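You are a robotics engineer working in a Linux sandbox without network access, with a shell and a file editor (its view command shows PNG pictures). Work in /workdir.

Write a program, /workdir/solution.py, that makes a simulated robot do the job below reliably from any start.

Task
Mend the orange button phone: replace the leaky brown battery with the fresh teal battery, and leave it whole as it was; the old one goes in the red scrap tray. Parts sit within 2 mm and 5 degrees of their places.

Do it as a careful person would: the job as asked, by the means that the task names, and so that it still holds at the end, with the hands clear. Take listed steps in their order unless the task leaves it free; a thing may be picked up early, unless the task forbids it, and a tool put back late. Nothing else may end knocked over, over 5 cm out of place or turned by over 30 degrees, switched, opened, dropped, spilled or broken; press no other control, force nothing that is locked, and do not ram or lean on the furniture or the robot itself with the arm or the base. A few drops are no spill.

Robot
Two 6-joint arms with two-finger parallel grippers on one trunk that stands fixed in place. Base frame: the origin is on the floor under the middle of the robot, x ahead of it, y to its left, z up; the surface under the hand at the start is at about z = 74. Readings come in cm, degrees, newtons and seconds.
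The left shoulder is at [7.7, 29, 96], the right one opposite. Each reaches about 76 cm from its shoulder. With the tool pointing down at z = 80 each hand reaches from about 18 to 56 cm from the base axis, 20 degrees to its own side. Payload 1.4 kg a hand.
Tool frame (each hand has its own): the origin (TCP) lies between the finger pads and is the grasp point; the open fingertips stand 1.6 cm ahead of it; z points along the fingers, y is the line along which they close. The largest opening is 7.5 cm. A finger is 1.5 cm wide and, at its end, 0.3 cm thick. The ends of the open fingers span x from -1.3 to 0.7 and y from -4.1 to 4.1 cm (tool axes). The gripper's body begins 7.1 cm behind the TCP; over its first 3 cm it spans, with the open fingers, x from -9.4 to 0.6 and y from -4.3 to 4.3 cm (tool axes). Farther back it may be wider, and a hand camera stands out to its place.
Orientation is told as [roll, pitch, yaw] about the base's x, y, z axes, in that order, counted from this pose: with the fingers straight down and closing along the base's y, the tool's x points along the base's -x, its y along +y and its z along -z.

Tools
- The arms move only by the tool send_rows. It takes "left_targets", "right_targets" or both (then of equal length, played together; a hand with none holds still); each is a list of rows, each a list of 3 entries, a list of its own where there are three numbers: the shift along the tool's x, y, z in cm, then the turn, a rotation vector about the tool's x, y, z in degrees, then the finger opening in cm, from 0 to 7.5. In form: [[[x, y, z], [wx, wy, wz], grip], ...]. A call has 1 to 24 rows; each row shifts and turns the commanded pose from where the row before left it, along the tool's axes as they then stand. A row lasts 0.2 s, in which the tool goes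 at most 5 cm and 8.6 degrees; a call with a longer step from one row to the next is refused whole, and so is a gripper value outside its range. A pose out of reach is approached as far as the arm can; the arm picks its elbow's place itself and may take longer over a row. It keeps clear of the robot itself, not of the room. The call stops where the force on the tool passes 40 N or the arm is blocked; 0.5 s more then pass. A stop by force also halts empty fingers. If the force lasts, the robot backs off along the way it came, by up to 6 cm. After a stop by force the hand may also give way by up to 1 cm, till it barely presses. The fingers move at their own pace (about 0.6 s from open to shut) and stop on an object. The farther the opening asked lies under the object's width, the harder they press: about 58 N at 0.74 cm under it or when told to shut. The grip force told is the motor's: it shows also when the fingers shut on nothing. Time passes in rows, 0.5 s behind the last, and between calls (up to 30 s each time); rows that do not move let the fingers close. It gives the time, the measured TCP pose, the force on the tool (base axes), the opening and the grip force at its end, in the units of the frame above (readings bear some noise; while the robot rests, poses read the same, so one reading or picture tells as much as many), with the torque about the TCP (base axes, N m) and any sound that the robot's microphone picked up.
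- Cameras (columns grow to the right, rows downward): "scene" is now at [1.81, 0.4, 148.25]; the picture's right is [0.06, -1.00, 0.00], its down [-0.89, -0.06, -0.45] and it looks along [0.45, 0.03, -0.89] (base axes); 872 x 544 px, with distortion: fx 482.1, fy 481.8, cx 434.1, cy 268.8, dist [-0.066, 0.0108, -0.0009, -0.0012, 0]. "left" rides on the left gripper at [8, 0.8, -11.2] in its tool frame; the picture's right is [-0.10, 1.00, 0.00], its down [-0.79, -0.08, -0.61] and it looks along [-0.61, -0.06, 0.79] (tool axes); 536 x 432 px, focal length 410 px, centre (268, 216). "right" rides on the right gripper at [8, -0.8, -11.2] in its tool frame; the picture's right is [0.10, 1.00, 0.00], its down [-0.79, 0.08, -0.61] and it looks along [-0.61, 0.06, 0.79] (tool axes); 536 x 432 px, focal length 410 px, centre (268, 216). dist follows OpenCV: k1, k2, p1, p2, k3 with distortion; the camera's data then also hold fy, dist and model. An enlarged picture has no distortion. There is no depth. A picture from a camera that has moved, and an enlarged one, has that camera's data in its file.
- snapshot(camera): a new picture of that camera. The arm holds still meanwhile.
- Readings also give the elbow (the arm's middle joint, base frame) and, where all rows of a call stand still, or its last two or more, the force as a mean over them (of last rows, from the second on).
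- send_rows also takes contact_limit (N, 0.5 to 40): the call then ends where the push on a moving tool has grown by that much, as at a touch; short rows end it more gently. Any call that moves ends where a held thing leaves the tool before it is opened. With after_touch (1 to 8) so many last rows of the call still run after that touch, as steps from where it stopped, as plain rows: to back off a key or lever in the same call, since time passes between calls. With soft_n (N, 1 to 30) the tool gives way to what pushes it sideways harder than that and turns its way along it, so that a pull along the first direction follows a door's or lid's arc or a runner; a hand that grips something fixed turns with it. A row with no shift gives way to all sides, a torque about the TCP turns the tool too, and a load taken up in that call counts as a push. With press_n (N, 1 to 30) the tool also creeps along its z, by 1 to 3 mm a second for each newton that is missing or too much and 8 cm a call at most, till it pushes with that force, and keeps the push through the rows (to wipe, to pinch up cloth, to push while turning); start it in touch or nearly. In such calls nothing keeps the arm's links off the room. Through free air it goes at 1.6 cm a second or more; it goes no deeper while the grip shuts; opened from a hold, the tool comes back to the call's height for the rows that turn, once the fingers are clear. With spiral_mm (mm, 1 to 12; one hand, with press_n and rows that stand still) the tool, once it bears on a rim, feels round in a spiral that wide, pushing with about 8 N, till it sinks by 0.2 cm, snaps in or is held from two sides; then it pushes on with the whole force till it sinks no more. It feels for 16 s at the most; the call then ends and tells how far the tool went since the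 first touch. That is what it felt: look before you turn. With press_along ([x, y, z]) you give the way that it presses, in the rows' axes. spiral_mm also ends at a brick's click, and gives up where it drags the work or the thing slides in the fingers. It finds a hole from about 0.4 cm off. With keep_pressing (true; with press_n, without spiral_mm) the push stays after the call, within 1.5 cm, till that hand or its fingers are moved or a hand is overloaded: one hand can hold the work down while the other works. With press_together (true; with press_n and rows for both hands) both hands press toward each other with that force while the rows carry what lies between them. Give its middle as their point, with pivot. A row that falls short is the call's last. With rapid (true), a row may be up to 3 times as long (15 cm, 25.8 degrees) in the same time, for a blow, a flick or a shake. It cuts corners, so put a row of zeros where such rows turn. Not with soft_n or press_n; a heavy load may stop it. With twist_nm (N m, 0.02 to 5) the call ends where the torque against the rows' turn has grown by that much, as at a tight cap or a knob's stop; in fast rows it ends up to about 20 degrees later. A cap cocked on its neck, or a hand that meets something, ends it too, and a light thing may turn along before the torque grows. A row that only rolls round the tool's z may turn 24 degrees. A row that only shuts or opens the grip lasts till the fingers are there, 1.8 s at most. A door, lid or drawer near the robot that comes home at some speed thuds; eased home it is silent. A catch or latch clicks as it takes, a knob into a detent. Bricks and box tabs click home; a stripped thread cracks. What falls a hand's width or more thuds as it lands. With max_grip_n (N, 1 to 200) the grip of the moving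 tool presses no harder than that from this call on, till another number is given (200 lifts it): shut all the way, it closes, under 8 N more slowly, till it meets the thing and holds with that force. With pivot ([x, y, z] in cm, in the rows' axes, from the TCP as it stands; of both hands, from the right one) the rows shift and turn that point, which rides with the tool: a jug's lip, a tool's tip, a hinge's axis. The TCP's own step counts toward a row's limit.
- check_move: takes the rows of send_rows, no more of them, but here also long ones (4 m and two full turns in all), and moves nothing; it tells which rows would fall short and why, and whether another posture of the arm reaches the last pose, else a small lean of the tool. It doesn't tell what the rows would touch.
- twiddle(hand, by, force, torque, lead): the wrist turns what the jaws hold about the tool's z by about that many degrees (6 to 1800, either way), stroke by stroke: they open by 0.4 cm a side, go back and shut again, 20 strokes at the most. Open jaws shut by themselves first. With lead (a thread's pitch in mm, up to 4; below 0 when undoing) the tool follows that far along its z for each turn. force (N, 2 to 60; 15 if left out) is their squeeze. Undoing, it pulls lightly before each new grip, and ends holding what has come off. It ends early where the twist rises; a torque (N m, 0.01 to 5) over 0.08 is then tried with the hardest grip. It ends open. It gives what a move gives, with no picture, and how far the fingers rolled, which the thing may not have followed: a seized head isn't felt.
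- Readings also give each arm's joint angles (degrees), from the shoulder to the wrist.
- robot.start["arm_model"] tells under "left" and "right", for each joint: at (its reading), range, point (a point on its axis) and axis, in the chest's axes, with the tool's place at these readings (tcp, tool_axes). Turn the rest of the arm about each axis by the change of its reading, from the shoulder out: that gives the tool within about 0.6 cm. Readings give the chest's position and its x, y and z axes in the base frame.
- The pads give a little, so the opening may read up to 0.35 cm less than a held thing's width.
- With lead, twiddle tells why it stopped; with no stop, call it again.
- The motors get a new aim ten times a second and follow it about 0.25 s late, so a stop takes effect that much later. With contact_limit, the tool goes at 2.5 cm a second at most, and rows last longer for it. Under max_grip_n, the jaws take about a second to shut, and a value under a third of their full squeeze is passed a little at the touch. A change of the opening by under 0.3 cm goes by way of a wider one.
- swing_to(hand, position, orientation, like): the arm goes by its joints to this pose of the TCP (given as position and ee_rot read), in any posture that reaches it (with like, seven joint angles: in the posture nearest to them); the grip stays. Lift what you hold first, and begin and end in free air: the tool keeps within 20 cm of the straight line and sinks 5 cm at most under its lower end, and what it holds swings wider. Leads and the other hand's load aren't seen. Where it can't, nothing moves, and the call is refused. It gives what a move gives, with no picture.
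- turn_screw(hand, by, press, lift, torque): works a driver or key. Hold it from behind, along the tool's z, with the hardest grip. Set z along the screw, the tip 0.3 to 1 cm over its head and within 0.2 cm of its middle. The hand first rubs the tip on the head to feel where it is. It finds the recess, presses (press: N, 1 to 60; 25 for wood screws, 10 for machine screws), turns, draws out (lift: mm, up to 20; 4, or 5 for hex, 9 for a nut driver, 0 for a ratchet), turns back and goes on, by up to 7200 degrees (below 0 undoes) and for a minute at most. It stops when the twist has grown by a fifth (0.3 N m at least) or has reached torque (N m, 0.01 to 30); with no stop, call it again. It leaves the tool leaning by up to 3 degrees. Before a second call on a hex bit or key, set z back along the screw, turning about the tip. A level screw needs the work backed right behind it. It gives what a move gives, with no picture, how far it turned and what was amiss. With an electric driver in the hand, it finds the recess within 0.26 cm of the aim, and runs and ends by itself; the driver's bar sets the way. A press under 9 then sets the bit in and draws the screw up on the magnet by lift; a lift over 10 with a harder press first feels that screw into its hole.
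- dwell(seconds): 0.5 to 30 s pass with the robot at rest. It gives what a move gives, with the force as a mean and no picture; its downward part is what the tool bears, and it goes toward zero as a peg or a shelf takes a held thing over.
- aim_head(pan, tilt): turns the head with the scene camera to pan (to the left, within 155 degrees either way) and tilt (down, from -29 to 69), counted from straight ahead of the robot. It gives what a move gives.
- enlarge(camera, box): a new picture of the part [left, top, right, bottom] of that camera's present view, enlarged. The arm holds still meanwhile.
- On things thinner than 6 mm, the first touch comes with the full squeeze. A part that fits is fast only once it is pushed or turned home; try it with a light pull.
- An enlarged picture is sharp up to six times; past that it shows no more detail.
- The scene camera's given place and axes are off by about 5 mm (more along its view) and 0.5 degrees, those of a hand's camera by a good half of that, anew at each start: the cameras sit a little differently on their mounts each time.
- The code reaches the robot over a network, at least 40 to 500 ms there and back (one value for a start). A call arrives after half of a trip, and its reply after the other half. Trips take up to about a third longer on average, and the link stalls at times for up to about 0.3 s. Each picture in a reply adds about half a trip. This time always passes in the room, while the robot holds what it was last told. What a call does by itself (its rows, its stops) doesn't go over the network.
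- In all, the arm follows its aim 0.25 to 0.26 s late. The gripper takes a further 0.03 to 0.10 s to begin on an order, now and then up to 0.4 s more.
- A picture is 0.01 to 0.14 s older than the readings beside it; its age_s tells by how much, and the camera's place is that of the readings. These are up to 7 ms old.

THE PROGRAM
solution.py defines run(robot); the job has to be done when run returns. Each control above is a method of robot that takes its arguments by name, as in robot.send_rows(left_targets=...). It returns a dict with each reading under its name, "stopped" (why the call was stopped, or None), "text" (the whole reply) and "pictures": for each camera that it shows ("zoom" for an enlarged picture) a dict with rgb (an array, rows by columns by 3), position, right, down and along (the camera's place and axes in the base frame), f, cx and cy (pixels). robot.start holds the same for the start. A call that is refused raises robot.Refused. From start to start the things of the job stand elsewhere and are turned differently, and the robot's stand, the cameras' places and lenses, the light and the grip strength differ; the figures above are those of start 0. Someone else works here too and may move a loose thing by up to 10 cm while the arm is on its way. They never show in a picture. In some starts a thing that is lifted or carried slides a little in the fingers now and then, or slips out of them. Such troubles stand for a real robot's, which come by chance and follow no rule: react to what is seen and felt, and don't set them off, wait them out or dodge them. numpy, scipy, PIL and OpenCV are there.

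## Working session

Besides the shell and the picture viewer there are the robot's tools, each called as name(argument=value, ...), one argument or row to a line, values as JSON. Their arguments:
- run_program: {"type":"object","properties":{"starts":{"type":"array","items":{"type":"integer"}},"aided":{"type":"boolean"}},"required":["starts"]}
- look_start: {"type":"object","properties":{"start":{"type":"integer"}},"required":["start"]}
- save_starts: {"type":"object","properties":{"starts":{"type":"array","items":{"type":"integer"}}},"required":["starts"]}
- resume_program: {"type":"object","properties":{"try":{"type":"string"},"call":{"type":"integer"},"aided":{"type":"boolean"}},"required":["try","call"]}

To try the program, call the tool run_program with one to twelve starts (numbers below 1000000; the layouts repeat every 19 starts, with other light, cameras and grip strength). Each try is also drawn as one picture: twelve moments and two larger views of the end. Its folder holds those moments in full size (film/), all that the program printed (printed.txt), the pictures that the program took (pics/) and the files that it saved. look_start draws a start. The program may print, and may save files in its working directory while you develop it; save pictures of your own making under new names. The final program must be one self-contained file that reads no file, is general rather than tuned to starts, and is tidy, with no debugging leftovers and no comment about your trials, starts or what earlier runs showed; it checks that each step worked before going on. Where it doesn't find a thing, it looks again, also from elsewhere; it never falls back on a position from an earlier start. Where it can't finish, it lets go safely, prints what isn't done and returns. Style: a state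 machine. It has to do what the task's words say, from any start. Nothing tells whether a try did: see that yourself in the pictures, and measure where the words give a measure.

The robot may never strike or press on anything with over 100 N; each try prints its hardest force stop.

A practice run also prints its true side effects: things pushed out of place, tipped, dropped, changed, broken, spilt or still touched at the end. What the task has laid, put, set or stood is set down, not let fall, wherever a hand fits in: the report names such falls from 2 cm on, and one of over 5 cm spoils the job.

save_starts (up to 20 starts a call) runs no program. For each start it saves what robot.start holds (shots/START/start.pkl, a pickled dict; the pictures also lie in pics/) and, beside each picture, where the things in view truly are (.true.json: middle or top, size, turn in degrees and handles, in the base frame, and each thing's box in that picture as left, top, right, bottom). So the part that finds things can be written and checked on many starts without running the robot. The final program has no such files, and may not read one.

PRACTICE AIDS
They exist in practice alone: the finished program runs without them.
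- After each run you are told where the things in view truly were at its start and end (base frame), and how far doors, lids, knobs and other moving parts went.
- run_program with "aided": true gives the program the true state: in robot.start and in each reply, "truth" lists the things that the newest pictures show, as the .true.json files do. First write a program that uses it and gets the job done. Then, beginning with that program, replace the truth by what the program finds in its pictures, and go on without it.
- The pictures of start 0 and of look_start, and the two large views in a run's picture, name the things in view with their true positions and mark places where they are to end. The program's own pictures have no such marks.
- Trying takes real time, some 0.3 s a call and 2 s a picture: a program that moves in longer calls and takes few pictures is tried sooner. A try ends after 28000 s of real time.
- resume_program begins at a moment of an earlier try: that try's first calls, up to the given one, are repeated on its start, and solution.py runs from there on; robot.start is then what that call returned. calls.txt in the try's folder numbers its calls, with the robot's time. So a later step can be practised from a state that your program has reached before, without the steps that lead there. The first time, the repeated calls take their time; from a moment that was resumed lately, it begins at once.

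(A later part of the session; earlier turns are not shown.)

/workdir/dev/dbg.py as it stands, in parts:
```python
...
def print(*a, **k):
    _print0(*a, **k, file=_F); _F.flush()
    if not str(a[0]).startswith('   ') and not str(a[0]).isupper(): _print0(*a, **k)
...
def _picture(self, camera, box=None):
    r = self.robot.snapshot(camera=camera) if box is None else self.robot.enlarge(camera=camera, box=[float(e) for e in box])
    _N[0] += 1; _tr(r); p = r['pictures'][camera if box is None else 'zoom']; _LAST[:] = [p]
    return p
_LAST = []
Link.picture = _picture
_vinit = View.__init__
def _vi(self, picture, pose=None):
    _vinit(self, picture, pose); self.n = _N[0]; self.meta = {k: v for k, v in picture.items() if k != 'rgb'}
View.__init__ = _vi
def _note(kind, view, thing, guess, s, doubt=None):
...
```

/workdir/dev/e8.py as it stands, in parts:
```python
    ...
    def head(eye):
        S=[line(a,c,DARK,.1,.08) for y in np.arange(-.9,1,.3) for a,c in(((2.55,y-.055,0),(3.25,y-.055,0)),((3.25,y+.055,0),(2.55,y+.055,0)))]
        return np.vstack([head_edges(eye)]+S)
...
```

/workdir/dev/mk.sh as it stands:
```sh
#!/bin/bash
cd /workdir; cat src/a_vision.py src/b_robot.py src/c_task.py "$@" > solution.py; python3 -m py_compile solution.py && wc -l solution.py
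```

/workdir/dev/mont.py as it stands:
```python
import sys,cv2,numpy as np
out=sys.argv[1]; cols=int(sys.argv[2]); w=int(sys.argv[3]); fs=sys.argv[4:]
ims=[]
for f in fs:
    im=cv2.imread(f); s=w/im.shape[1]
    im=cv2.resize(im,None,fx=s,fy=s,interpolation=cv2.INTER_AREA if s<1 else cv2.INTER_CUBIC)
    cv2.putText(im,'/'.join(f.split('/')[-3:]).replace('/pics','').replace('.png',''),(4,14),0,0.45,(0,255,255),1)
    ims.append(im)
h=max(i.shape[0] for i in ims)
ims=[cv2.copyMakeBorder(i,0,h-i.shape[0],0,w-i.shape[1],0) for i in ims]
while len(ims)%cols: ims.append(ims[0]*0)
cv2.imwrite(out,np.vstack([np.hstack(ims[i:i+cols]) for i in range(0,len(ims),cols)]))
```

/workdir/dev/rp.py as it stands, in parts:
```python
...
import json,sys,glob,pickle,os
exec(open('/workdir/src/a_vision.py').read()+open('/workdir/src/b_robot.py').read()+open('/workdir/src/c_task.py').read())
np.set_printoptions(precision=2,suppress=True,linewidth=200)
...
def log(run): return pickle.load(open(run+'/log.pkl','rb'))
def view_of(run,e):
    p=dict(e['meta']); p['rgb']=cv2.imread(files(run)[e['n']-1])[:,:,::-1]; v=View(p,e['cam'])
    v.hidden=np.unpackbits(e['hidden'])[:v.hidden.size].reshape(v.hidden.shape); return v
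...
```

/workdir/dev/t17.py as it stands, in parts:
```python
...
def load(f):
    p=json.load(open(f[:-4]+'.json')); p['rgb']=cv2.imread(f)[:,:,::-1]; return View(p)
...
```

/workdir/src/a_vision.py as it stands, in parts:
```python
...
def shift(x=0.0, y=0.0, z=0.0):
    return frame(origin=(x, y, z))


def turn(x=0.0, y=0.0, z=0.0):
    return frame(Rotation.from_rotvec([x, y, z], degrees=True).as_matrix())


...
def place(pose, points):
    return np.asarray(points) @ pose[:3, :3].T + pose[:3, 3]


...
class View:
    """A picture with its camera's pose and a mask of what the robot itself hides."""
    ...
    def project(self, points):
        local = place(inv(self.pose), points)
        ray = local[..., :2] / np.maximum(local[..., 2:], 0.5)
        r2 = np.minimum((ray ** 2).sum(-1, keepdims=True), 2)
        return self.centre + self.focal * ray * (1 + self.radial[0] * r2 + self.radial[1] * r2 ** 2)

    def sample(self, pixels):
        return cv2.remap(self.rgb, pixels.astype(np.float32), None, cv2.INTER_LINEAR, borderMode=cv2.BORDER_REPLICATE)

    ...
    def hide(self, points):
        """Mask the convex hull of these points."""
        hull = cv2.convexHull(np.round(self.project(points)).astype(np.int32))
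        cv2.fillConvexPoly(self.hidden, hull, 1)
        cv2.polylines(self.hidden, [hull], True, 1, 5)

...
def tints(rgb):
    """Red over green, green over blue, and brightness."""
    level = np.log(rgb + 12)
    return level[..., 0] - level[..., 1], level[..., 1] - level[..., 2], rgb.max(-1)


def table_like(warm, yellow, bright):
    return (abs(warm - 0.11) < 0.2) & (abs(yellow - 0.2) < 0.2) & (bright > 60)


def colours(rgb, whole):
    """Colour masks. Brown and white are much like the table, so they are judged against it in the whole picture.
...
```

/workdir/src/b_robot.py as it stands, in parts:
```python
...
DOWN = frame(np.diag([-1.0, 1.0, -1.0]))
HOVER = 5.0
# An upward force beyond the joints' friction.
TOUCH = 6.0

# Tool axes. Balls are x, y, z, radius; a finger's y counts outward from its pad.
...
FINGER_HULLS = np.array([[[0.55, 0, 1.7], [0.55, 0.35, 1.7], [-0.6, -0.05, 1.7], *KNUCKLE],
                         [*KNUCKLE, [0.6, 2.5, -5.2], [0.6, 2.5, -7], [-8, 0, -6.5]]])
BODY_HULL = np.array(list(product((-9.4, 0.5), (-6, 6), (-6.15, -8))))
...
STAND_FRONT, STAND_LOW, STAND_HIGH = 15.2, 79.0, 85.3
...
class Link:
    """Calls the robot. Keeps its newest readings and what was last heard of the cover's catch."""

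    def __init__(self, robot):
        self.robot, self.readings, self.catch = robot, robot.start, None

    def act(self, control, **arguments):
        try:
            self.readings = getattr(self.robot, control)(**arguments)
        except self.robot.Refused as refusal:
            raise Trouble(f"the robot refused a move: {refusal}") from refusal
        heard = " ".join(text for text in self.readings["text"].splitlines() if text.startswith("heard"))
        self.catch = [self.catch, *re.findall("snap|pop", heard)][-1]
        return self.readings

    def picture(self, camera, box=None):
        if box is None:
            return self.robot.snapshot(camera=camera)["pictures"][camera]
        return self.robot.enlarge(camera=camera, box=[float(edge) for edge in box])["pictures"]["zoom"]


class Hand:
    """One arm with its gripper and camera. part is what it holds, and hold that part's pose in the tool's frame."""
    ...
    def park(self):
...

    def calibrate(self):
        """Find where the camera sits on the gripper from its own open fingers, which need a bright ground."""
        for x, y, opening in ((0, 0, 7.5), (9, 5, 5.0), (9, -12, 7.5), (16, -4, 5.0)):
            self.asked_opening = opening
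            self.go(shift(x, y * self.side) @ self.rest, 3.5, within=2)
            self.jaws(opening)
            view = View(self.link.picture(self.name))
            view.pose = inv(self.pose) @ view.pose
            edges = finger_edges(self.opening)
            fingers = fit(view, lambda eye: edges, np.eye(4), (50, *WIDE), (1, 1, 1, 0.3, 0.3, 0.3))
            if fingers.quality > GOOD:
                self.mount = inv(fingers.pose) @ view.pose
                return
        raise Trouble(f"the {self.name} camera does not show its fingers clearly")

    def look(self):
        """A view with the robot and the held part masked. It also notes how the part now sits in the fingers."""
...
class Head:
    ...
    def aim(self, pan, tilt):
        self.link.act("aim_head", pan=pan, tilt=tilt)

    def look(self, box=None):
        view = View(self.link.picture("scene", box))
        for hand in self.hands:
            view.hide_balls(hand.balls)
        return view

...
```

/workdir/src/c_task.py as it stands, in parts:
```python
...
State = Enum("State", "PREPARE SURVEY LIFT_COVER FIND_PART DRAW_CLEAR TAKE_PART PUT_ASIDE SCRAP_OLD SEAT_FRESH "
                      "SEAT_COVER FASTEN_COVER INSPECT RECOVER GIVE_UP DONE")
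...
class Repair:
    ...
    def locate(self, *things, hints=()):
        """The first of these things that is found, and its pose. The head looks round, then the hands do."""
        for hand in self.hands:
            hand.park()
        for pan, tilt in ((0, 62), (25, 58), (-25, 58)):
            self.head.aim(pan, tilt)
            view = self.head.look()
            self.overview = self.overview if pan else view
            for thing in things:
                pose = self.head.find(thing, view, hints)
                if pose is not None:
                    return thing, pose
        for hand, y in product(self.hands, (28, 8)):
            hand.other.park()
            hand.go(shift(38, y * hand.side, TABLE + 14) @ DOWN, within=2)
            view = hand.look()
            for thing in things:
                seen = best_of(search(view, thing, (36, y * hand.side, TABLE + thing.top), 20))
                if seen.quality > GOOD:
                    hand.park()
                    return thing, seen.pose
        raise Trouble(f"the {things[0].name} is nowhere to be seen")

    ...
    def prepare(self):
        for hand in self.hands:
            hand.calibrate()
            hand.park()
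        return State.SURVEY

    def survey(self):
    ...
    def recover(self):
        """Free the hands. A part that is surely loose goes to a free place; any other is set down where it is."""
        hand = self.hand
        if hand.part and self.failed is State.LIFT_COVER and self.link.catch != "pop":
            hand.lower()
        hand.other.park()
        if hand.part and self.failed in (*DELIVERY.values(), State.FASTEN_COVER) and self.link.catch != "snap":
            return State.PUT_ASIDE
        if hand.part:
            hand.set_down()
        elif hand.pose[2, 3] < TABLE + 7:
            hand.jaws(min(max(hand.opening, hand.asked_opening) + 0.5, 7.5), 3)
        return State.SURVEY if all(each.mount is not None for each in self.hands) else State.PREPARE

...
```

run_program(
  starts=[7006,6009,6023,6024,6025,6026,6027,6028,6029,6030,6031,6032],
  aided=true,
)

```text
start 7006: the program ran to its end; ended at 243 s after 204 calls; force stops 0; side effects: none; picture: runs/065_start7006/film.png
truly, at the start (base frame, cm): orange button phone middle [34.5, -15.7, 75.3], turned -84.0 degrees; fresh teal battery middle [39.6, -26.2, 75.6], turned -98.0 degrees; orange battery cover middle [32.8, -15.9, 75.7], turned -84.0 degrees; scrap top [35.6, 10.1, 74.4], turned -84.0 degrees; blue repair pad middle [37.5, -19.6, 74.6], turned -98.0 degrees; red scrap tray middle [35.6, 10.1, 75.5], turned -84.0 degrees; battery leaflet middle [62.9, -25.4, 87.3], turned -88.0 degrees
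truly, at the end (base frame, cm): orange button phone middle [33.7, -15.3, 75.3], turned -83.0 degrees; fresh teal battery middle [32.2, -15.6, 75.6], turned -83.0 degrees; orange battery cover middle [32.0, -15.5, 75.7], turned -83.0 degrees; leaky brown battery middle [36.3, 9.1, 74.7], turned -136.0 degrees; scrap top [35.6, 10.1, 74.4], turned -84.0 degrees; blue repair pad middle [37.5, -19.7, 74.6], turned -98.0 degrees; red scrap tray middle [35.6, 10.1, 75.5], turned -84.0 degrees; battery leaflet middle [62.9, -25.4, 87.3], turned -88.0 degrees
The phone has its fresh battery and is closed; the old battery is in the scrap tray.
pictures 82

start 6009: the program ran to its end; ended at 257 s after 210 calls; force stops 0; side effects: none; picture: runs/065_start6009/film.png
truly, at the start (base frame, cm): orange button phone middle [42.8, -4.7, 75.3], turned -71.0 degrees; fresh teal battery middle [47.5, -12.9, 75.6], turned -59.0 degrees; orange battery cover middle [41.1, -5.3, 75.7], turned -71.0 degrees; scrap top [48.6, 25.4, 74.4], turned -63.0 degrees; blue repair pad middle [41.7, -9.1, 74.6], turned -59.0 degrees; red scrap tray middle [48.6, 25.4, 75.5], turned -63.0 degrees; battery leaflet middle [74.7, 4.0, 87.3], turned -92.0 degrees
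truly, at the end (base frame, cm): orange button phone middle [42.4, -5.2, 75.3], turned -66.0 degrees; orange battery cover middle [40.8, -5.9, 75.7], turned -66.0 degrees; leaky brown battery middle [49.7, 25.4, 74.7], turned -91.0 degrees; scrap top [48.6, 25.4, 74.4], turned -63.0 degrees; red scrap tray middle [48.6, 25.4, 75.5], turned -63.0 degrees; blue repair pad middle [41.8, -9.1, 74.6], turned -59.0 degrees
The phone has its fresh battery and is closed; the old battery is in the scrap tray.
pictures 84

start 6023: the program ran to its end; ended at 238 s after 213 calls; force stops 0; side effects: none; picture: runs/065_start6023/film.png
truly, at the start (base frame, cm): orange button phone middle [37.4, -5.7, 75.3], turned -124.0 degrees; fresh teal battery middle [38.5, -13.6, 75.6], turned -122.0 degrees; orange battery cover middle [35.9, -4.7, 75.7], turned -124.0 degrees; scrap top [33.9, 23.1, 74.4], turned -90.0 degrees; blue repair pad middle [39.2, -6.7, 74.6], turned -122.0 degrees; red scrap tray middle [33.9, 23.1, 75.5], turned -90.0 degrees; battery leaflet middle [71.4, -16.7, 87.3], turned -77.0 degrees
truly, at the end (base frame, cm): orange button phone middle [36.6, -4.8, 75.3], turned -124.0 degrees; orange battery cover middle [35.1, -3.8, 75.7], turned -125.0 degrees; leaky brown battery middle [33.1, 24.3, 74.7], turned -91.0 degrees; scrap top [33.9, 23.1, 74.4], turned -91.0 degrees; red scrap tray middle [33.9, 23.1, 75.5], turned -91.0 degrees; blue repair pad middle [39.1, -6.7, 74.6], turned -122.0 degrees
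The phone has its fresh battery and is closed; the old battery is in the scrap tray.
pictures 86

start 6024: the program ran to its end; ended at 264 s after 198 calls; force stops 0; side effects: none; picture: runs/065_start6024/film.png
truly, at the start (base frame, cm): orange button phone middle [37.1, -4.2, 75.3], turned -127.0 degrees; fresh teal battery middle [37.8, -16.9, 75.6], turned -115.0 degrees; orange battery cover middle [35.7, -3.2, 75.7], turned -127.0 degrees; scrap top [27.7, 19.2, 74.4], turned -91.0 degrees; blue repair pad middle [37.7, -10.0, 74.6], turned -115.0 degrees; red scrap tray middle [27.7, 19.2, 75.5], turned -91.0 degrees; battery leaflet middle [69.7, -0.2, 87.3], turned -95.0 degrees
truly, at the end (base frame, cm): orange button phone middle [36.6, -3.5, 75.3], turned -126.0 degrees; orange battery cover middle [35.2, -2.4, 75.7], turned -127.0 degrees; leaky brown battery middle [28.1, 18.5, 74.7], turned -114.0 degrees; scrap top [27.7, 19.2, 74.4], turned -91.0 degrees; red scrap tray middle [27.7, 19.2, 75.5], turned -91.0 degrees; blue repair pad middle [37.7, -10.0, 74.6], turned -115.0 degrees
The phone has its fresh battery and is closed; the old battery is in the scrap tray.
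pictures 79

start 6025: the program ran to its end; ended at 587 s after 299 calls; force stops 0; side effects: none; picture: runs/065_start6025/film.png
truly, at the start (base frame, cm): orange button phone middle [42.8, -2.8, 75.3], turned -113.0 degrees; fresh teal battery middle [46.6, -13.8, 75.6], turned -98.0 degrees; orange battery cover middle [41.2, -2.1, 75.7], turned -113.0 degrees; scrap top [56.4, 14.7, 74.4], turned -77.0 degrees; blue repair pad middle [44.5, -7.2, 74.6], turned -98.0 degrees; red scrap tray middle [56.4, 14.7, 75.5], turned -77.0 degrees
truly, at the end (base frame, cm): orange button phone middle [43.5, -3.2, 75.3], turned -114.0 degrees; fresh teal battery middle [46.6, -13.8, 75.6], turned -98.0 degrees; orange battery cover middle [42.6, 0.6, 75.6], turned -113.0 degrees; leaky brown battery middle [42.1, -2.6, 75.6], turned -114.0 degrees; scrap top [56.4, 14.7, 74.4], turned -77.0 degrees; blue repair pad middle [44.5, -7.2, 74.6], turned -98.0 degrees; red scrap tray middle [56.4, 14.7, 75.5], turned -77.0 degrees
  trouble: no hand can take the cover to a free place
  trouble: no hand can take the cover to a free place
  trouble: no hand can take the cover to a free place
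  trouble: no hand can take the cover to a free place
  trouble: no hand can take the cover to a free place
  trouble: no hand can take the cover to a free place
  trouble: no hand can take the cover to a free place
  trouble: no hand can take the cover to a free place
  trouble: no hand can take the cover to a free place
Not done: the old battery is not in its place, the fresh battery is not in its place, the cover is not in its place
pictures 122

start 6026: the program ran to its end; ended at 266 s after 201 calls; force stops 0; side effects: none; picture: runs/065_start6026/film.png
truly, at the start (base frame, cm): orange button phone middle [38.1, -11.9, 75.3], turned -75.0 degrees; fresh teal battery middle [39.3, -17.6, 75.6], turned -72.0 degrees; orange battery cover middle [36.4, -12.4, 75.7], turned -75.0 degrees; scrap top [37.7, 18.1, 74.4], turned -111.0 degrees; blue repair pad middle [34.5, -12.6, 74.6], turned -72.0 degrees; red scrap tray middle [37.7, 18.1, 75.5], turned -111.0 degrees; battery leaflet middle [63.7, -12.1, 87.3], turned -87.0 degrees
truly, at the end (base frame, cm): orange button phone middle [38.1, -11.9, 75.3], turned -75.0 degrees; orange battery cover middle [36.3, -12.4, 75.7], turned -75.0 degrees; leaky brown battery middle [37.2, 16.2, 74.7], turned -39.0 degrees; scrap top [37.7, 18.1, 74.4], turned -111.0 degrees; red scrap tray middle [37.7, 18.1, 75.5], turned -111.0 degrees; blue repair pad middle [34.5, -12.6, 74.6], turned -72.0 degrees
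The phone has its fresh battery and is closed; the old battery is in the scrap tray.
pictures 80

start 6027: the program ran to its end; ended at 296 s after 207 calls; force stops 0; side effects: none; picture: runs/065_start6027/film.png
truly, at the start (base frame, cm): orange button phone middle [38.1, -7.1, 75.3], turned -136.0 degrees; fresh teal battery middle [38.9, -19.4, 75.6], turned -118.0 degrees; orange battery cover middle [36.8, -5.9, 75.7], turned -136.0 degrees; blue repair pad middle [39.1, -12.5, 74.6], turned -118.0 degrees; red scrap tray middle [45.0, 19.9, 75.5], turned -127.0 degrees; battery leaflet middle [69.5, -14.0, 87.3], turned -92.0 degrees
truly, at the end (base frame, cm): orange button phone middle [38.1, -7.2, 75.3], turned -134.0 degrees; orange battery cover middle [36.8, -6.0, 75.7], turned -134.0 degrees; leaky brown battery middle [45.0, 18.8, 74.7], turned -88.0 degrees; scrap top [45.0, 19.9, 74.4], turned -127.0 degrees; red scrap tray middle [45.0, 19.9, 75.5], turned -127.0 degrees; blue repair pad middle [39.1, -12.5, 74.6], turned -118.0 degrees
The phone has its fresh battery and is closed; the old battery is in the scrap tray.
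pictures 83

start 6028: the program ran to its end; ended at 284 s after 214 calls; force stops 0; side effects: none; picture: runs/065_start6028/film.png
truly, at the start (base frame, cm): orange button phone middle [42.8, -4.7, 75.3], turned -71.0 degrees; fresh teal battery middle [47.5, -12.9, 75.6], turned -59.0 degrees; orange battery cover middle [41.1, -5.3, 75.7], turned -71.0 degrees; scrap top [48.6, 25.4, 74.4], turned -63.0 degrees; blue repair pad middle [41.7, -9.1, 74.6], turned -59.0 degrees; red scrap tray middle [48.6, 25.4, 75.5], turned -63.0 degrees
truly, at the end (base frame, cm): orange button phone middle [42.5, -5.2, 75.3], turned -71.0 degrees; orange battery cover middle [40.8, -5.7, 75.7], turned -71.0 degrees; leaky brown battery middle [50.6, 25.7, 74.7], turned -91.0 degrees; scrap top [48.6, 25.4, 74.4], turned -63.0 degrees; red scrap tray middle [48.6, 25.4, 75.5], turned -63.0 degrees; blue repair pad middle [41.8, -9.1, 74.6], turned -59.0 degrees
The phone has its fresh battery and is closed; the old battery is in the scrap tray.
pictures 85

start 6029: the program ran to its end; ended at 238 s after 208 calls; force stops 0; side effects: none; picture: runs/065_start6029/film.png
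truly, at the start (base frame, cm): orange button phone middle [41.1, -11.3, 75.3], turned -71.0 degrees; fresh teal battery middle [49.3, -21.3, 75.6], turned -81.0 degrees; orange battery cover middle [39.4, -11.9, 75.7], turned -71.0 degrees; scrap top [33.2, 10.1, 74.4], turned -92.0 degrees; red scrap tray middle [33.2, 10.1, 75.5], turned -92.0 degrees; blue repair pad middle [45.4, -15.6, 74.6], turned -81.0 degrees; battery leaflet middle [73.1, -18.0, 87.3], turned -96.0 degrees
truly, at the end (base frame, cm): orange button phone middle [40.6, -11.5, 75.3], turned -69.0 degrees; fresh teal battery middle [39.3, -12.1, 75.6], turned -69.0 degrees; orange battery cover middle [39.0, -12.2, 75.7], turned -69.0 degrees; leaky brown battery middle [34.7, 10.7, 74.7], turned -139.0 degrees; scrap top [33.2, 10.1, 74.4], turned -92.0 degrees; red scrap tray middle [33.2, 10.1, 75.5], turned -92.0 degrees; blue repair pad middle [45.4, -15.6, 74.6], turned -81.0 degrees
The phone has its fresh battery and is closed; the old battery is in the scrap tray.
pictures 82

start 6030: the program ran to its end; ended at 299 s after 220 calls; force stops 0; side effects: none; picture: runs/065_start6030/film.png
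truly, at the start (base frame, cm): orange button phone middle [50.0, -6.2, 75.3], turned -100.0 degrees; fresh teal battery middle [45.8, -14.0, 75.6], turned -113.0 degrees; orange battery cover middle [48.2, -5.9, 75.7], turned -100.0 degrees; scrap top [58.2, 16.9, 74.4], turned -97.0 degrees; blue repair pad middle [45.5, -7.1, 74.6], turned -113.0 degrees; red scrap tray middle [58.2, 16.9, 75.5], turned -97.0 degrees
truly, at the end (base frame, cm): orange button phone middle [50.3, -6.2, 75.3], turned -99.0 degrees; orange battery cover middle [48.5, -5.9, 75.7], turned -99.0 degrees; leaky brown battery middle [58.2, 17.7, 74.7], turned -93.0 degrees; scrap top [58.2, 16.9, 74.4], turned -97.0 degrees; blue repair pad middle [45.5, -7.1, 74.6], turned -113.0 degrees; red scrap tray middle [58.2, 16.9, 75.5], turned -97.0 degrees
The phone has its fresh battery and is closed; the old battery is in the scrap tray.
pictures 82

start 6031: the program ran to its end; ended at 262 s after 199 calls; force stops 0; side effects: none; picture: runs/065_start6031/film.png
truly, at the start (base frame, cm): orange button phone middle [31.0, -16.6, 75.3], turned -128.0 degrees; fresh teal battery middle [29.8, -29.6, 75.6], turned -125.0 degrees; orange battery cover middle [29.6, -15.5, 75.7], turned -128.0 degrees; scrap top [26.4, 6.1, 74.4], turned -55.0 degrees; red scrap tray middle [26.4, 6.1, 75.5], turned -55.0 degrees; blue repair pad middle [30.8, -22.8, 74.6], turned -125.0 degrees; battery leaflet middle [65.6, -15.9, 87.3], turned -85.0 degrees
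truly, at the end (base frame, cm): orange button phone middle [31.0, -17.4, 75.3], turned -127.0 degrees; orange battery cover middle [29.6, -16.3, 75.7], turned -127.0 degrees; leaky brown battery middle [26.1, 5.6, 74.7], turned -93.0 degrees; scrap top [26.4, 6.1, 74.4], turned -55.0 degrees; blue repair pad middle [30.8, -22.8, 74.6], turned -125.0 degrees; red scrap tray middle [26.4, 6.1, 75.5], turned -55.0 degrees
The phone has its fresh battery and is closed; the old battery is in the scrap tray.
pictures 79

start 6032: the program ran to its end; ended at 250 s after 223 calls; force stops 0; side effects: none; picture: runs/065_start6032/film.png
truly, at the start (base frame, cm): orange button phone middle [38.0, -1.7, 75.3], turned -85.0 degrees; fresh teal battery middle [45.1, -8.6, 75.6], turned -75.0 degrees; orange battery cover middle [36.2, -1.9, 75.7], turned -85.0 degrees; scrap top [25.4, 19.5, 74.4], turned -71.0 degrees; blue repair pad middle [40.6, -3.4, 74.6], turned -75.0 degrees; red scrap tray middle [25.4, 19.5, 75.5], turned -71.0 degrees; battery leaflet middle [68.6, -6.1, 87.3], turned -84.0 degrees
truly, at the end (base frame, cm): orange button phone middle [37.8, -1.7, 75.3], turned -82.0 degrees; orange battery cover middle [36.1, -2.0, 75.7], turned -82.0 degrees; leaky brown battery middle [26.0, 18.2, 74.7], turned -139.0 degrees; scrap top [25.4, 19.5, 74.4], turned -71.0 degrees; red scrap tray middle [25.4, 19.5, 75.5], turned -71.0 degrees; blue repair pad middle [40.6, -3.4, 74.6], turned -75.0 degrees
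The phone has its fresh battery and is closed; the old battery is in the scrap tray.
pictures 84
```

```bash
cd /workdir && python3 dev/sum.py 065; python3 dev/t93.py 65 -1; grep -h "ERR.*check_battery<seat" runs/065*/log.txt
```

```text
065_start6009 L5: LIFT5(pop) aside take4 SCRAP take3 FRESH4 take6 COVER4(snap) FAST I | F13 ph0.6
065_start6023 L0: LIFT5(pop) aside take4 SCRAP take3 FRESH6 take5 COVER5 FAST3(snap) I | F13 ph1.2
065_start6024 L1: LIFT7(pop) aside take2 SCRAP take3 FRESH3 take3 COVER5 FAST1(snap) I | F13 ph0.9
065_start6025 L2: LIFT6(pop) aside[!no hand can take the cover to a free place] REC take[!no hand can take the cover to a free place] REC take[!no hand can take the cover to a free place] REC take[!no hand can take the cover to a free place] REC take[!no hand can take the cover to a free place] REC take[!no hand can take the cover to a free place] REC take[!no hand can take the cover to a free place] REC take[!no hand can take the cover to a free place] REC take[!no hand can take the cover to a free place] GIVEUP | F15 ph0.8
065_start6026 L3: LIFT3(pop) aside take4 SCRAP take2 FRESH5 take4 COVER4 FAST3(snap) I | F13 ph0.0
065_start6027 L4: LIFT7(pop) aside take4 SCRAP take2 FRESH4 take3 COVER6 FAST2(snap) I | F14 ph0.1
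065_start6028 L5: LIFT5(pop) aside take5 SCRAP take2 FRESH5 take4 COVER5 FAST4(snap) I | F11 ph0.6
065_start6029 L6: LIFT4(pop) aside take4 SCRAP take2 FRESH5 take5 COVER4 FAST3(snap) I | F12 ph0.5
065_start6030 L7: LIFT6(pop) aside take2 SCRAP take3 FRESH5 take2 COVER5 FAST4(snap) I | F12 ph0.3
065_start6031 L8: LIFT3(pop) aside take4 SCRAP take2 FRESH4 take5 COVER4 FAST2(snap) I | F13 ph0.8
065_start6032 L9: LIFT3(pop) aside take3 SCRAP take5 FRESH6 take3 COVER5 FAST4(snap) I | F12 ph0.2
065_start7006 L14: LIFT3(pop) aside take6 SCRAP take4 FRESH5 take4 COVER3 FAST2(snap) I | F13 ph0.9
11 moved>0.25: 1 >0.7 0 tilted 0
height pct [0.01 0.05 0.12 0.26 0.32]
065_start6009 moved 0.0 turn 0 Fz -0.5 [-0.05  0.03  0.05 -0.08  0.08  0.02] 0.0
065_start6023 moved 0.1 turn 0 Fz 2.2 [ 0.01  0.07  0.11  0.19 -0.1  -0.02] 0.0
065_start6024 moved 0.0 turn 0 Fz 0.2 [-0.05 -0.03  0.15 -0.09  0.    0.03] 0.0
065_start6026 moved 0.0 turn 0 Fz -0.9 [-0.03 -0.05  0.26 -0.    0.2  -0.01] 0.0
065_start6027 moved 0.1 turn 4 Fz 1.1 [-0.02  0.02  0.11  0.32  0.14 -0.01] 0.0
065_start6028 moved 0.1 turn 0 Fz 1.0 [-0.   -0.09  0.09  0.08 -0.15  0.02] 0.0
065_start6029 moved 0.1 turn 2 Fz -0.5 [-0.03  0.01  0.15 -0.22  0.03 -0.09] 0.0
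065_start6030 moved 0.2 turn 1 Fz 3.0 [-0.06  0.05  0.32 -0.01 -0.17  0.07] 0.0
065_start6031 moved 0.2 turn 0 Fz 2.1 [-0.03  0.03  0.01 -0.19  0.09  0.08] 0.0
065_start6032 moved 0.2 turn 3 Fz 3.4 [ 0.02 -0.02  0.14 -0.24 -0.14  0.02] 0.0
065_start7006 moved 0.3 turn 1 Fz 2.3 [-0.02  0.03  0.12 -0.06  0.18 -0.02] 0.0
   ERR [-0.02  0.04 -0.06 -0.06 -0.16 -0.08] check_battery<seat_fresh<step
   ERR [ 0.03  0.03 -0.04  0.09  0.03  0.16] check_battery<seat_fresh<step
   ERR [-0.05  0.   -0.03  0.   -0.02 -0.09] check_battery<seat_fresh<step
   ERR [-0.02 -0.04 -0.07  0.06 -0.21 -0.19] check_battery<seat_fresh<step
   ERR [-0.01 -0.03 -0.05  0.06 -0.1  -0.07] check_battery<seat_fresh<step
   ERR [ 0.01 -0.04 -0.08  0.02 -0.2   0.27] check_battery<seat_fresh<step
   ERR [ 0.01 -0.05 -0.05  0.08 -0.12  0.03] check_battery<seat_fresh<step
   ERR [-0.04  0.04  0.02  0.14 -0.16  0.06] check_battery<seat_fresh<step
   ERR [-0.06  0.05 -0.02  0.04 -0.14  0.08] check_battery<seat_fresh<step
   ERR [ 0.02  0.04 -0.03  0.05 -0.02  0.04] check_battery<seat_fresh<step
   ERR [-0.05 -0.05 -0.04  0.03 -0.19 -0.05] check_battery<seat_fresh<step
```

```bash
cd /workdir && grep -m3 leaflet runs/065_start6025/log.txt; cat > dev/t94.py <<'E'
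exec(open('/workdir/dev/rp.py').read())
d='runs/065_start6025/pics/'
def V(n):
    p=json.load(open(d+n+'.json')); p['rgb']=cv2.imread(d+n+'.png')[:,:,::-1]; return p
v=View(V('011_scene')); m=colours(v.rgb,v.rgb[::8,::8])
im=v.rgb[:,:,::-1].astype('u1'); a=im.copy(); a[m['table']]=(0,255,0); b=im.copy(); b[m['white']]=(255,0,255)
h=cv2.resize(cv2.imread(d+'003_right.png'),im.shape[1::-1])
cv2.imwrite('v/a.jpg',cv2.resize(np.vstack([np.hstack([im,a]),np.hstack([b,h])]),None,fx=.8,fy=.8))
for p in ((30,10),(30,-25),(45,30),(55,-25)):
    px=v.project(np.array([*p,74.])).astype(int); c=v.rgb[px[1]-3:px[1]+3,px[0]-3:px[0]+3].mean((0,1)); print(p,c,np.array(tints(c)))
E
python3 dev/t94.py
```

```text
    #3 leaflet [200.   0.   0.   0.   0.   0.]
    #19 leaflet [200.   0.   0.   0.   0.   0.]
    #32 leaflet [200.   0.   0.   0.   0.   0.]
(30, 10) [148.33 178.08 173.17] [ -0.17   0.03 178.08]
(30, -25) [135.31 164.06 158.19] [ -0.18   0.03 164.06]
(45, 30) [137.61 163.31 150.31] [ -0.16   0.08 163.31]
(55, -25) [161.92 193.03 182.22] [ -0.16   0.05 193.03]
```

View /workdir/v/a.jpg

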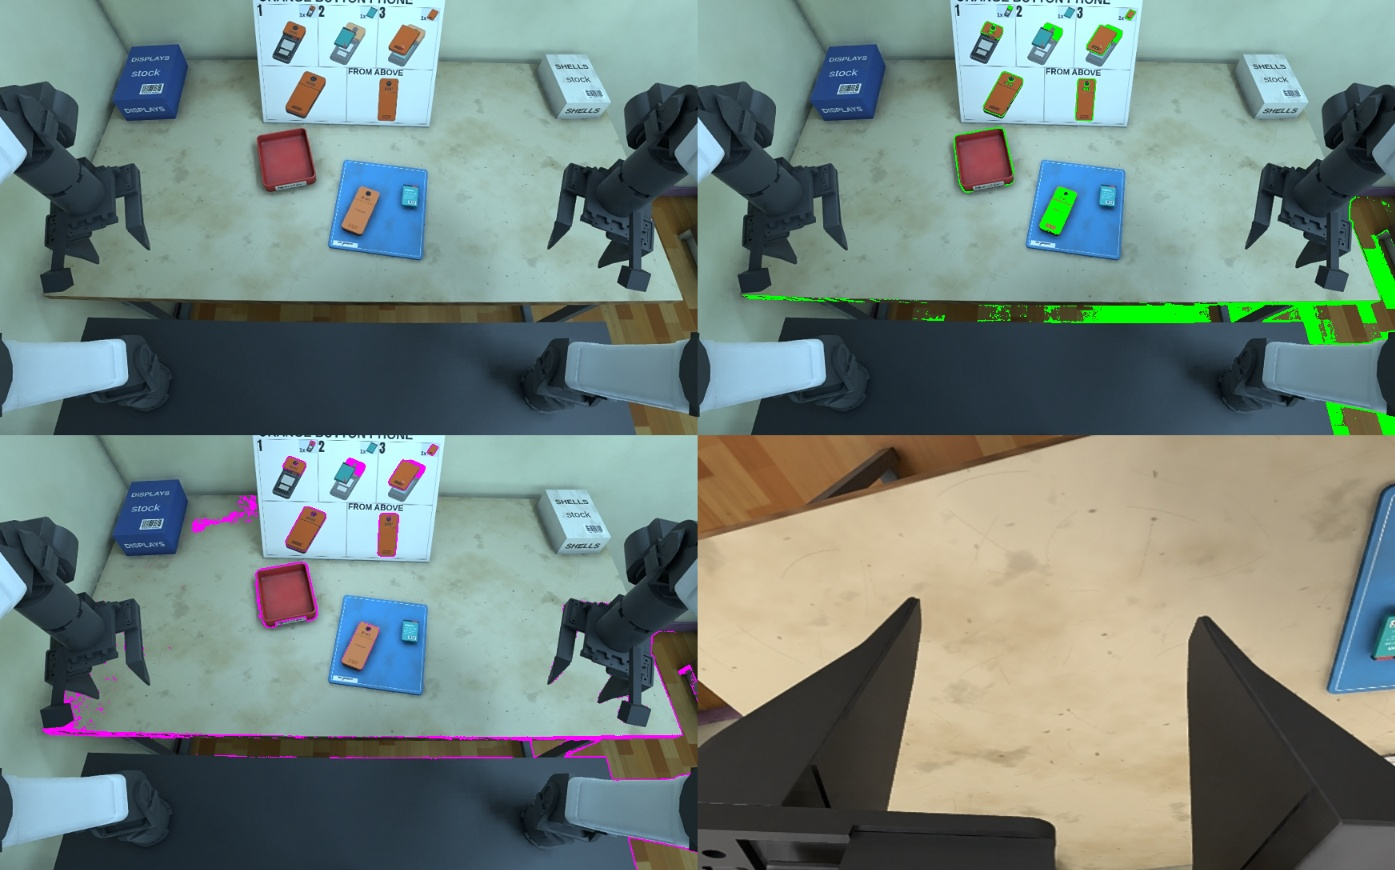

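```bash
cd /workdir && ls shots | wc -l; ls -d runs/*/pics | wc -l; cat > dev/t95.py <<'E'
exec(open('/workdir/dev/rp.py').read())
def V(f):
    p=json.load(open(f[:-4]+'.json')); p['rgb']=cv2.imread(f)[:,:,::-1]; return p
def lt(c): l=np.log(c+1e-3); return np.array([l[0]-l[1],l[1]-l[2],c.max()])
def scene(f):
    v=View(V(f)); x,y=np.meshgrid(np.arange(26,60,1.),np.arange(-35,35,1.)); px=v.project(np.stack([x,y,0*x+74],-1)); c=v.sample(px).reshape(-1,3)
    x,y=np.meshgrid(np.arange(3,13,1.),np.arange(-18,18,1.)); px=v.project(np.stack([x,y,0*x+85.3],-1)); s=v.sample(px).reshape(-1,3)
    l=np.log(c+1); ls=np.log(s+1)
    return np.r_[np.median(l[:,0]-l[:,1]),np.median(l[:,1]-l[:,2]),np.median(c.max(1)),np.median(ls[:,0]-ls[:,1]),np.median(ls[:,1]-ls[:,2]),np.median(s.max(1))]
def hand(f):
    im=cv2.blur(cv2.imread(f)[:,:,::-1].astype('f4'),(5,5)); c=im[20:300:4,200:340:4].reshape(-1,3); s=im[385:430:2,100:440:4].reshape(-1,3)
    l=np.log(c+1); ls=np.log(s+1)
    return np.r_[np.median(l[:,0]-l[:,1]),np.median(l[:,1]-l[:,2]),np.median(c.max(1)),np.median(ls[:,0]-ls[:,1]),np.median(ls[:,1]-ls[:,2]),np.median(s.max(1))]
if __name__=='__main__':
    for f in sorted(glob.glob('runs/065_start6025/pics/*scene.png'))[:40:6]: print(f[-14:],scene(f))
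    S=[];H=[];names=[]
    for r in sorted(glob.glob('runs/*/pics')):
        fs=sorted(glob.glob(r+'/0[01]*_scene.png'))
        if len(fs)<2 or int(r[5:8])<30: continue
        S.append(scene(fs[1])); names.append(r)
        for h in ('right','left'): H.append(hand(sorted(glob.glob(r+'/0[01]*_%s.png'%h))[1]))
    S=np.array(S);H=np.array(H); print(len(S)); print(np.percentile(S,[0,2,10,50,90,98,100],axis=0)); print(np.percentile(H,[0,2,10,50,90,98,100],axis=0))
    print('table-stand',np.percentile(S[:,:2]-S[:,3:5],[0,2,10,50,90,98,100],axis=0).T); print('table-grip',np.percentile(H[:,:2]-H[:,3:5],[0,2,10,50,90,98,100],axis=0).T)
    for i in np.argsort(S[:,0])[[0,1,2,3,-2,-1]]: print(names[i],S[i])
E
python3 dev/t95.py
```

```text
120
76
/000_scene.png [ -0.19   0.02 159.3   -0.32  -0.18  60.48]
/085_scene.png [ -0.18   0.03 177.03  -0.32  -0.18  66.03]
/116_scene.png [ -0.18   0.03 177.    -0.32  -0.18  66.23]
/140_scene.png [ -0.18   0.03 177.72  -0.32  -0.18  65.  ]
/169_scene.png [ -0.18   0.03 175.23  -0.32  -0.18  66.25]
/197_scene.png [ -0.18   0.03 177.02  -0.32  -0.18  65.99]
/214_scene.png [ -0.18   0.03 177.74  -0.32  -0.18  64.81]
75
[[ -0.18   0.03 140.38  -0.32  -0.18  41.17]
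 [  0.06   0.14 147.94  -0.05  -0.09  41.93]
 [  0.07   0.16 154.35  -0.03  -0.07  44.71]
 [  0.1    0.19 178.04   0.01  -0.02  53.53]
 [  0.13   0.23 207.07   0.05   0.03  65.43]
 [  0.16   0.25 219.15   0.08   0.06  69.89]
 [  0.17   0.28 230.34   0.09   0.07  74.  ]]
[[ -0.     0.09 115.12  -0.09  -0.09  29.48]
 [  0.02   0.13 126.09  -0.07  -0.05  31.43]
 [  0.06   0.15 143.18  -0.03  -0.01  35.71]
 [  0.1    0.2  182.     0.02   0.04  43.34]
 [  0.13   0.26 216.98   0.06   0.08  56.66]
 [  0.16   0.29 231.88   0.09   0.11  65.39]
 [  0.22   0.31 254.68   0.16   0.2   70.6 ]]
table-stand [[0.07 0.07 0.08 0.09 0.11 0.11 0.13]
 [0.18 0.19 0.19 0.22 0.24 0.24 0.25]]
table-grip [[-0.04  0.04  0.06  0.08  0.09  0.1   0.12]
 [ 0.05  0.08  0.13  0.18  0.21  0.22  0.22]]
runs/065_start6025/pics [ -0.18   0.03 177.09  -0.32  -0.18  66.25]
runs/063_start6014/pics [  0.06   0.16 151.47  -0.05  -0.07  43.94]
runs/062_start6000/pics [  0.06   0.19 203.48  -0.03  -0.02  61.82]
runs/063_start6016/pics [  0.06   0.18 140.38  -0.03  -0.02  41.17]
runs/059_start5005/pics [  0.17   0.24 176.82   0.09   0.05  52.65]
runs/064_start7004/pics [  0.17   0.25 199.91   0.09   0.06  62.68]
```

```bash
cd /workdir && cat > dev/t96.py <<'E'
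__name__='x'; exec(open('/workdir/dev/t95.py').read())
R=[]
for r in sorted(glob.glob('runs/*/pics')):
    if int(r[5:8])<30: continue
    for h in ('right','left'):
        fs=sorted(glob.glob(r+'/0[01]*_%s.png'%h))
        if len(fs)>1: R.append((fs[1],hand(fs[1])))
R.sort(key=lambda x:(x[1][:2]-x[1][3:5]).sum())
for f,h in R[:6]: print(f,h)
os.system('python3 dev/mont.py v/a.jpg 4 300 '+' '.join(f for f,_ in R[:4]))
A=[]
for r in glob.glob('shots/*/pics'):
    A.append([scene(r+'/000_scene.png')[3:5],hand(r+'/000_left.png')[3:5],hand(r+'/000_right.png')[3:5]])
A=np.array(A); print(np.percentile(A,[0,1,50,99,100],axis=0).reshape(5,-1))
E
python3 dev/t96.py
```

```text
runs/060_start5015/pics/003_right.png [  0.     0.14 254.68   0.04   0.07  60.  ]
runs/062_start6007/pics/003_right.png [  0.11   0.25 216.24   0.07   0.2   51.48]
runs/062_start6003/pics/003_right.png [  0.05   0.14 184.94   0.     0.07  36.52]
runs/065_start6027/pics/003_right.png [  0.1    0.15 183.48   0.05   0.08  36.28]
runs/062_start6002/pics/003_right.png [  0.08   0.15 188.72   0.04   0.06  44.08]
runs/065_start6031/pics/003_right.png [  0.07   0.15 198.12   0.02   0.05  35.76]
[[-0.1  -0.1  -0.08 -0.08 -0.08 -0.12]
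 [-0.09 -0.09 -0.07 -0.06 -0.07 -0.04]
 [ 0.01 -0.02  0.03  0.03  0.03  0.04]
 [ 0.09  0.05  0.13  0.15  0.12  0.11]
 [ 0.13  0.08  0.24  0.19  0.15  0.13]]
```

View /workdir/v/a.jpg

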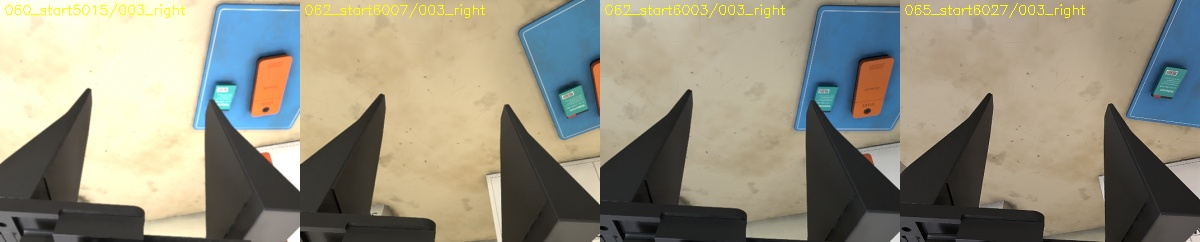

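```bash
cd /workdir && python3 - <<'E'
import sys; sys.path.insert(0,'dev'); from ed import Ed
with Ed('src/a_vision.py') as e:
    e.rep('''def table_like(warm, yellow, bright):''','''def white_balance(greys):
    """The channel gains that undo a colour cast, as far as it shows beyond doubt in these samples of grey."""
    cast = np.median(-np.diff(np.log(greys.reshape(-1, 3) + 1)), 0)
    warm, yellow = cast - cast.clip(-0.04, 0.07)
    levels = np.exp([warm, 0, -yellow])
    return levels.max() / levels


def table_like(warm, yellow, bright):''')
with Ed('src/b_robot.py') as e:
    e.rep('''    """Calls the robot. Keeps its newest readings and what was last heard of the cover's catch."""

    def __init__(self, robot):
        self.robot, self.readings, self.catch = robot, robot.start, None
''','''    """Calls the robot. Keeps its newest readings, its cameras' gains and what was last heard of the cover's catch."""

    def __init__(self, robot):
        self.robot, self.readings, self.gains, self.catch = robot, robot.start, {}, None
''')
    e.rep('''        if box is None:
            return self.robot.snapshot(camera=camera)["pictures"][camera]
        return self.robot.enlarge(camera=camera, box=[float(edge) for edge in box])["pictures"]["zoom"]
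''','''        if box is None:
            picture = self.robot.snapshot(camera=camera)["pictures"][camera]
        else:
            picture = self.robot.enlarge(camera=camera, box=[float(edge) for edge in box])["pictures"]["zoom"]
        return {**picture, "rgb": np.minimum(picture["rgb"] * self.gains.get(camera, 1), 255)}
''')
    e.rep('''        """Find where the camera sits on the gripper from its own open fingers, which need a bright ground."""''',
          '''        """Find the camera's place and colour cast from its own open fingers, which need a bright ground."""''')
    e.rep('''                self.mount = inv(fingers.pose) @ view.pose
                return
''','''                self.mount = inv(fingers.pose) @ view.pose
                view = self.look()
                self.link.gains.setdefault(self.name, white_balance(view.rgb[view.hidden > 0]))
                return
''')
    e.rep('''    def look(self, box=None):
        view = View(self.link.picture("scene", box))''','''    def calibrate(self):
        """Find the camera's colour cast from the grey plate that the arms stand on."""
        self.aim(*GAZES[0])
        x, y = np.mgrid[STAND_FRONT - 12:STAND_FRONT - 2:0.5, -18:18:0.5]
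        view = self.look()
        plate = view.sample(view.project(np.stack([x, y, 0 * x + STAND_HIGH], -1)))
        self.link.gains.setdefault("scene", white_balance(plate))

    def look(self, box=None):
        view = View(self.link.picture("scene", box))''')
    e.rep('''HOVER = 5.0
''','''HOVER = 5.0
# The head's pan and tilt: at the bench, then to either side.
GAZES = ((0, 62), (25, 58), (-25, 58))
''')
with Ed('src/c_task.py') as e:
    e.rep('''        for pan, tilt in ((0, 62), (25, 58), (-25, 58)):''','''        for pan, tilt in GAZES:''')
    e.rep('''            hand.calibrate()
            hand.park()
''','''            hand.calibrate()
            hand.park()
        self.head.calibrate()
''')
with Ed('dev/dbg.py') as e:
    e.rep('''_LAST[:] = [p]
    return p
''','''_LAST[:] = [p]
    rgb = np.minimum(p["rgb"] * _CAST.get(camera, 1), 255).round()
    return {**p, "rgb": np.minimum(rgb * self.gains.get(camera, 1), 255), "gain": _CAST.get(camera, 1) * self.gains.get(camera, 1)}
_CAST = {}
_wb0 = white_balance
def white_balance(g):
    s = _wb0(g); print('    gains', s); return s
''')
with Ed('dev/rp.py') as e:
    e.rep("[:,:,::-1]; v=View(p,e['cam'])","[:,:,::-1]; p['rgb']=np.minimum(p['rgb']*p.get('gain',1),255); v=View(p,e['cam'])")
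E
cat > dev/cast.py <<'E'

_run1 = run
def run(robot):
    rng = np.random.default_rng(int(abs(sum(robot.start['left_position'])) * 100))
    for cam in ('scene', 'left', 'right'):
        a = rng.uniform(0, 2 * np.pi); w, y = rng.uniform(0.2, 0.36) * np.array([np.cos(a), np.sin(a)])
        l = np.array([w, 0, -y]); _CAST[cam] = np.exp(l - l @ [0.3, 0.59, 0.11]); print('    cast', cam, _CAST[cam])
    _run1(robot)
E
cat > dev/t97.py <<'E'
__name__='x'; exec(open('/workdir/dev/t95.py').read())
S=[];H=[]
for r in sorted(glob.glob('runs/*/pics')):
    fs=sorted(glob.glob(r+'/0[01]*_scene.png'))
    if len(fs)<2 or int(r[5:8])<30: continue
    v=View(V(fs[1])); x,y=np.mgrid[STAND_FRONT-12:STAND_FRONT-2:.5,-18:18:.5]
    g=white_balance(v.sample(v.project(np.stack([x,y,0*x+STAND_HIGH],-1)))); t=scene(fs[1])[:2]; S.append(np.r_[t,t-np.diff(np.log(g)),g.max()])
    for h in ('right','left'):
        f=sorted(glob.glob(r+'/0[01]*_%s.png'%h))[1]; v=View(V(f)); sd=1 if h=='left' else -1
        pose=shift(24.1,34*sd,97)@turn(z=20*sd)@DOWN
        v.hide(place(pose,BODY_HULL))
        for hull,side in product(FINGER_HULLS,(1,-1)): v.hide(place(pose,(hull+[0,3.75,0])*[1,side,1]))
        g=white_balance(v.rgb[v.hidden>0]); t=hand(f)[:2]; H.append(np.r_[t,t-np.diff(np.log(g)),g.max(),np.median(-np.diff(np.log(v.rgb[v.hidden>0]+1)),0)])
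for A in (S,H): print(np.percentile(A,[0,2,10,50,90,98,100],axis=0))
E
python3 dev/t97.py
```

```text
[[-0.18  0.03  0.06  0.17  1.  ]
 [ 0.06  0.14  0.06  0.17  1.  ]
 [ 0.07  0.16  0.07  0.18  1.  ]
 [ 0.1   0.19  0.1   0.2   1.  ]
 [ 0.13  0.23  0.13  0.23  1.03]
 [ 0.16  0.25  0.15  0.25  1.06]
 [ 0.17  0.28  0.15  0.28  1.52]]
[[-0.    0.09  0.    0.1   1.   -0.07 -0.05]
 [ 0.02  0.13  0.03  0.13  1.   -0.05 -0.01]
 [ 0.06  0.15  0.06  0.15  1.    0.    0.02]
 [ 0.1   0.2   0.1   0.19  1.    0.04  0.06]
 [ 0.13  0.26  0.12  0.23  1.06  0.08  0.12]
 [ 0.16  0.29  0.13  0.24  1.1   0.11  0.15]
 [ 0.22  0.31  0.14  0.25  1.2   0.17  0.18]]
```

```bash
cd /workdir && python3 - <<'E'
import sys; sys.path.insert(0,'dev'); from ed import Ed
with Ed('src/a_vision.py') as e:
    e.rep('''def white_balance(greys):
    """The channel gains that undo a colour cast, as far as it shows beyond doubt in these samples of grey."""
    cast = np.median(-np.diff(np.log(greys.reshape(-1, 3) + 1)), 0)
    warm, yellow = cast - cast.clip(-0.04, 0.07)
''','''def white_balance(greys, sheen=0.0):
    """The channel gains that undo a clear colour cast in these samples of grey. sheen is the table's tint on them."""
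    cast = np.median(-np.diff(np.log(greys.reshape(-1, 3) + 1)), 0) - sheen
    warm, yellow = cast - cast.clip(-0.04, 0.04)
''')
with Ed('src/b_robot.py') as e:
    e.rep('white_balance(view.rgb[view.hidden > 0]))','white_balance(view.rgb[view.hidden > 0], sheen=0.05))')
with Ed('src/c_task.py') as e:
    e.rep('State.SURVEY if all(each.mount is not None for each in self.hands) else State.PREPARE','State.PREPARE if self.overview is None else State.SURVEY')
E
sed -i 's/white_balance(v.rgb\[v.hidden>0\])/white_balance(v.rgb[v.hidden>0],.05)/' dev/t97.py; python3 dev/t97.py; dev/mk.sh dev/dbg.py dev/cast.py; awk 'length>120' src/*.py
```

```text
[[-0.18  0.03  0.06  0.17  1.  ]
 [ 0.06  0.14  0.06  0.17  1.  ]
 [ 0.07  0.16  0.07  0.18  1.  ]
 [ 0.1   0.19  0.1   0.2   1.  ]
 [ 0.13  0.23  0.12  0.23  1.03]
 [ 0.16  0.25  0.13  0.24  1.07]
 [ 0.17  0.28  0.14  0.25  1.52]]
[[-0.    0.09  0.    0.13  1.   -0.07 -0.05]
 [ 0.02  0.13  0.06  0.14  1.   -0.05 -0.01]
 [ 0.06  0.15  0.07  0.16  1.    0.    0.02]
 [ 0.1   0.2   0.1   0.2   1.    0.04  0.06]
 [ 0.13  0.26  0.13  0.25  1.04  0.08  0.12]
 [ 0.16  0.29  0.15  0.26  1.1   0.11  0.15]
 [ 0.22  0.31  0.16  0.27  1.15  0.17  0.18]]
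1532 solution.py
```

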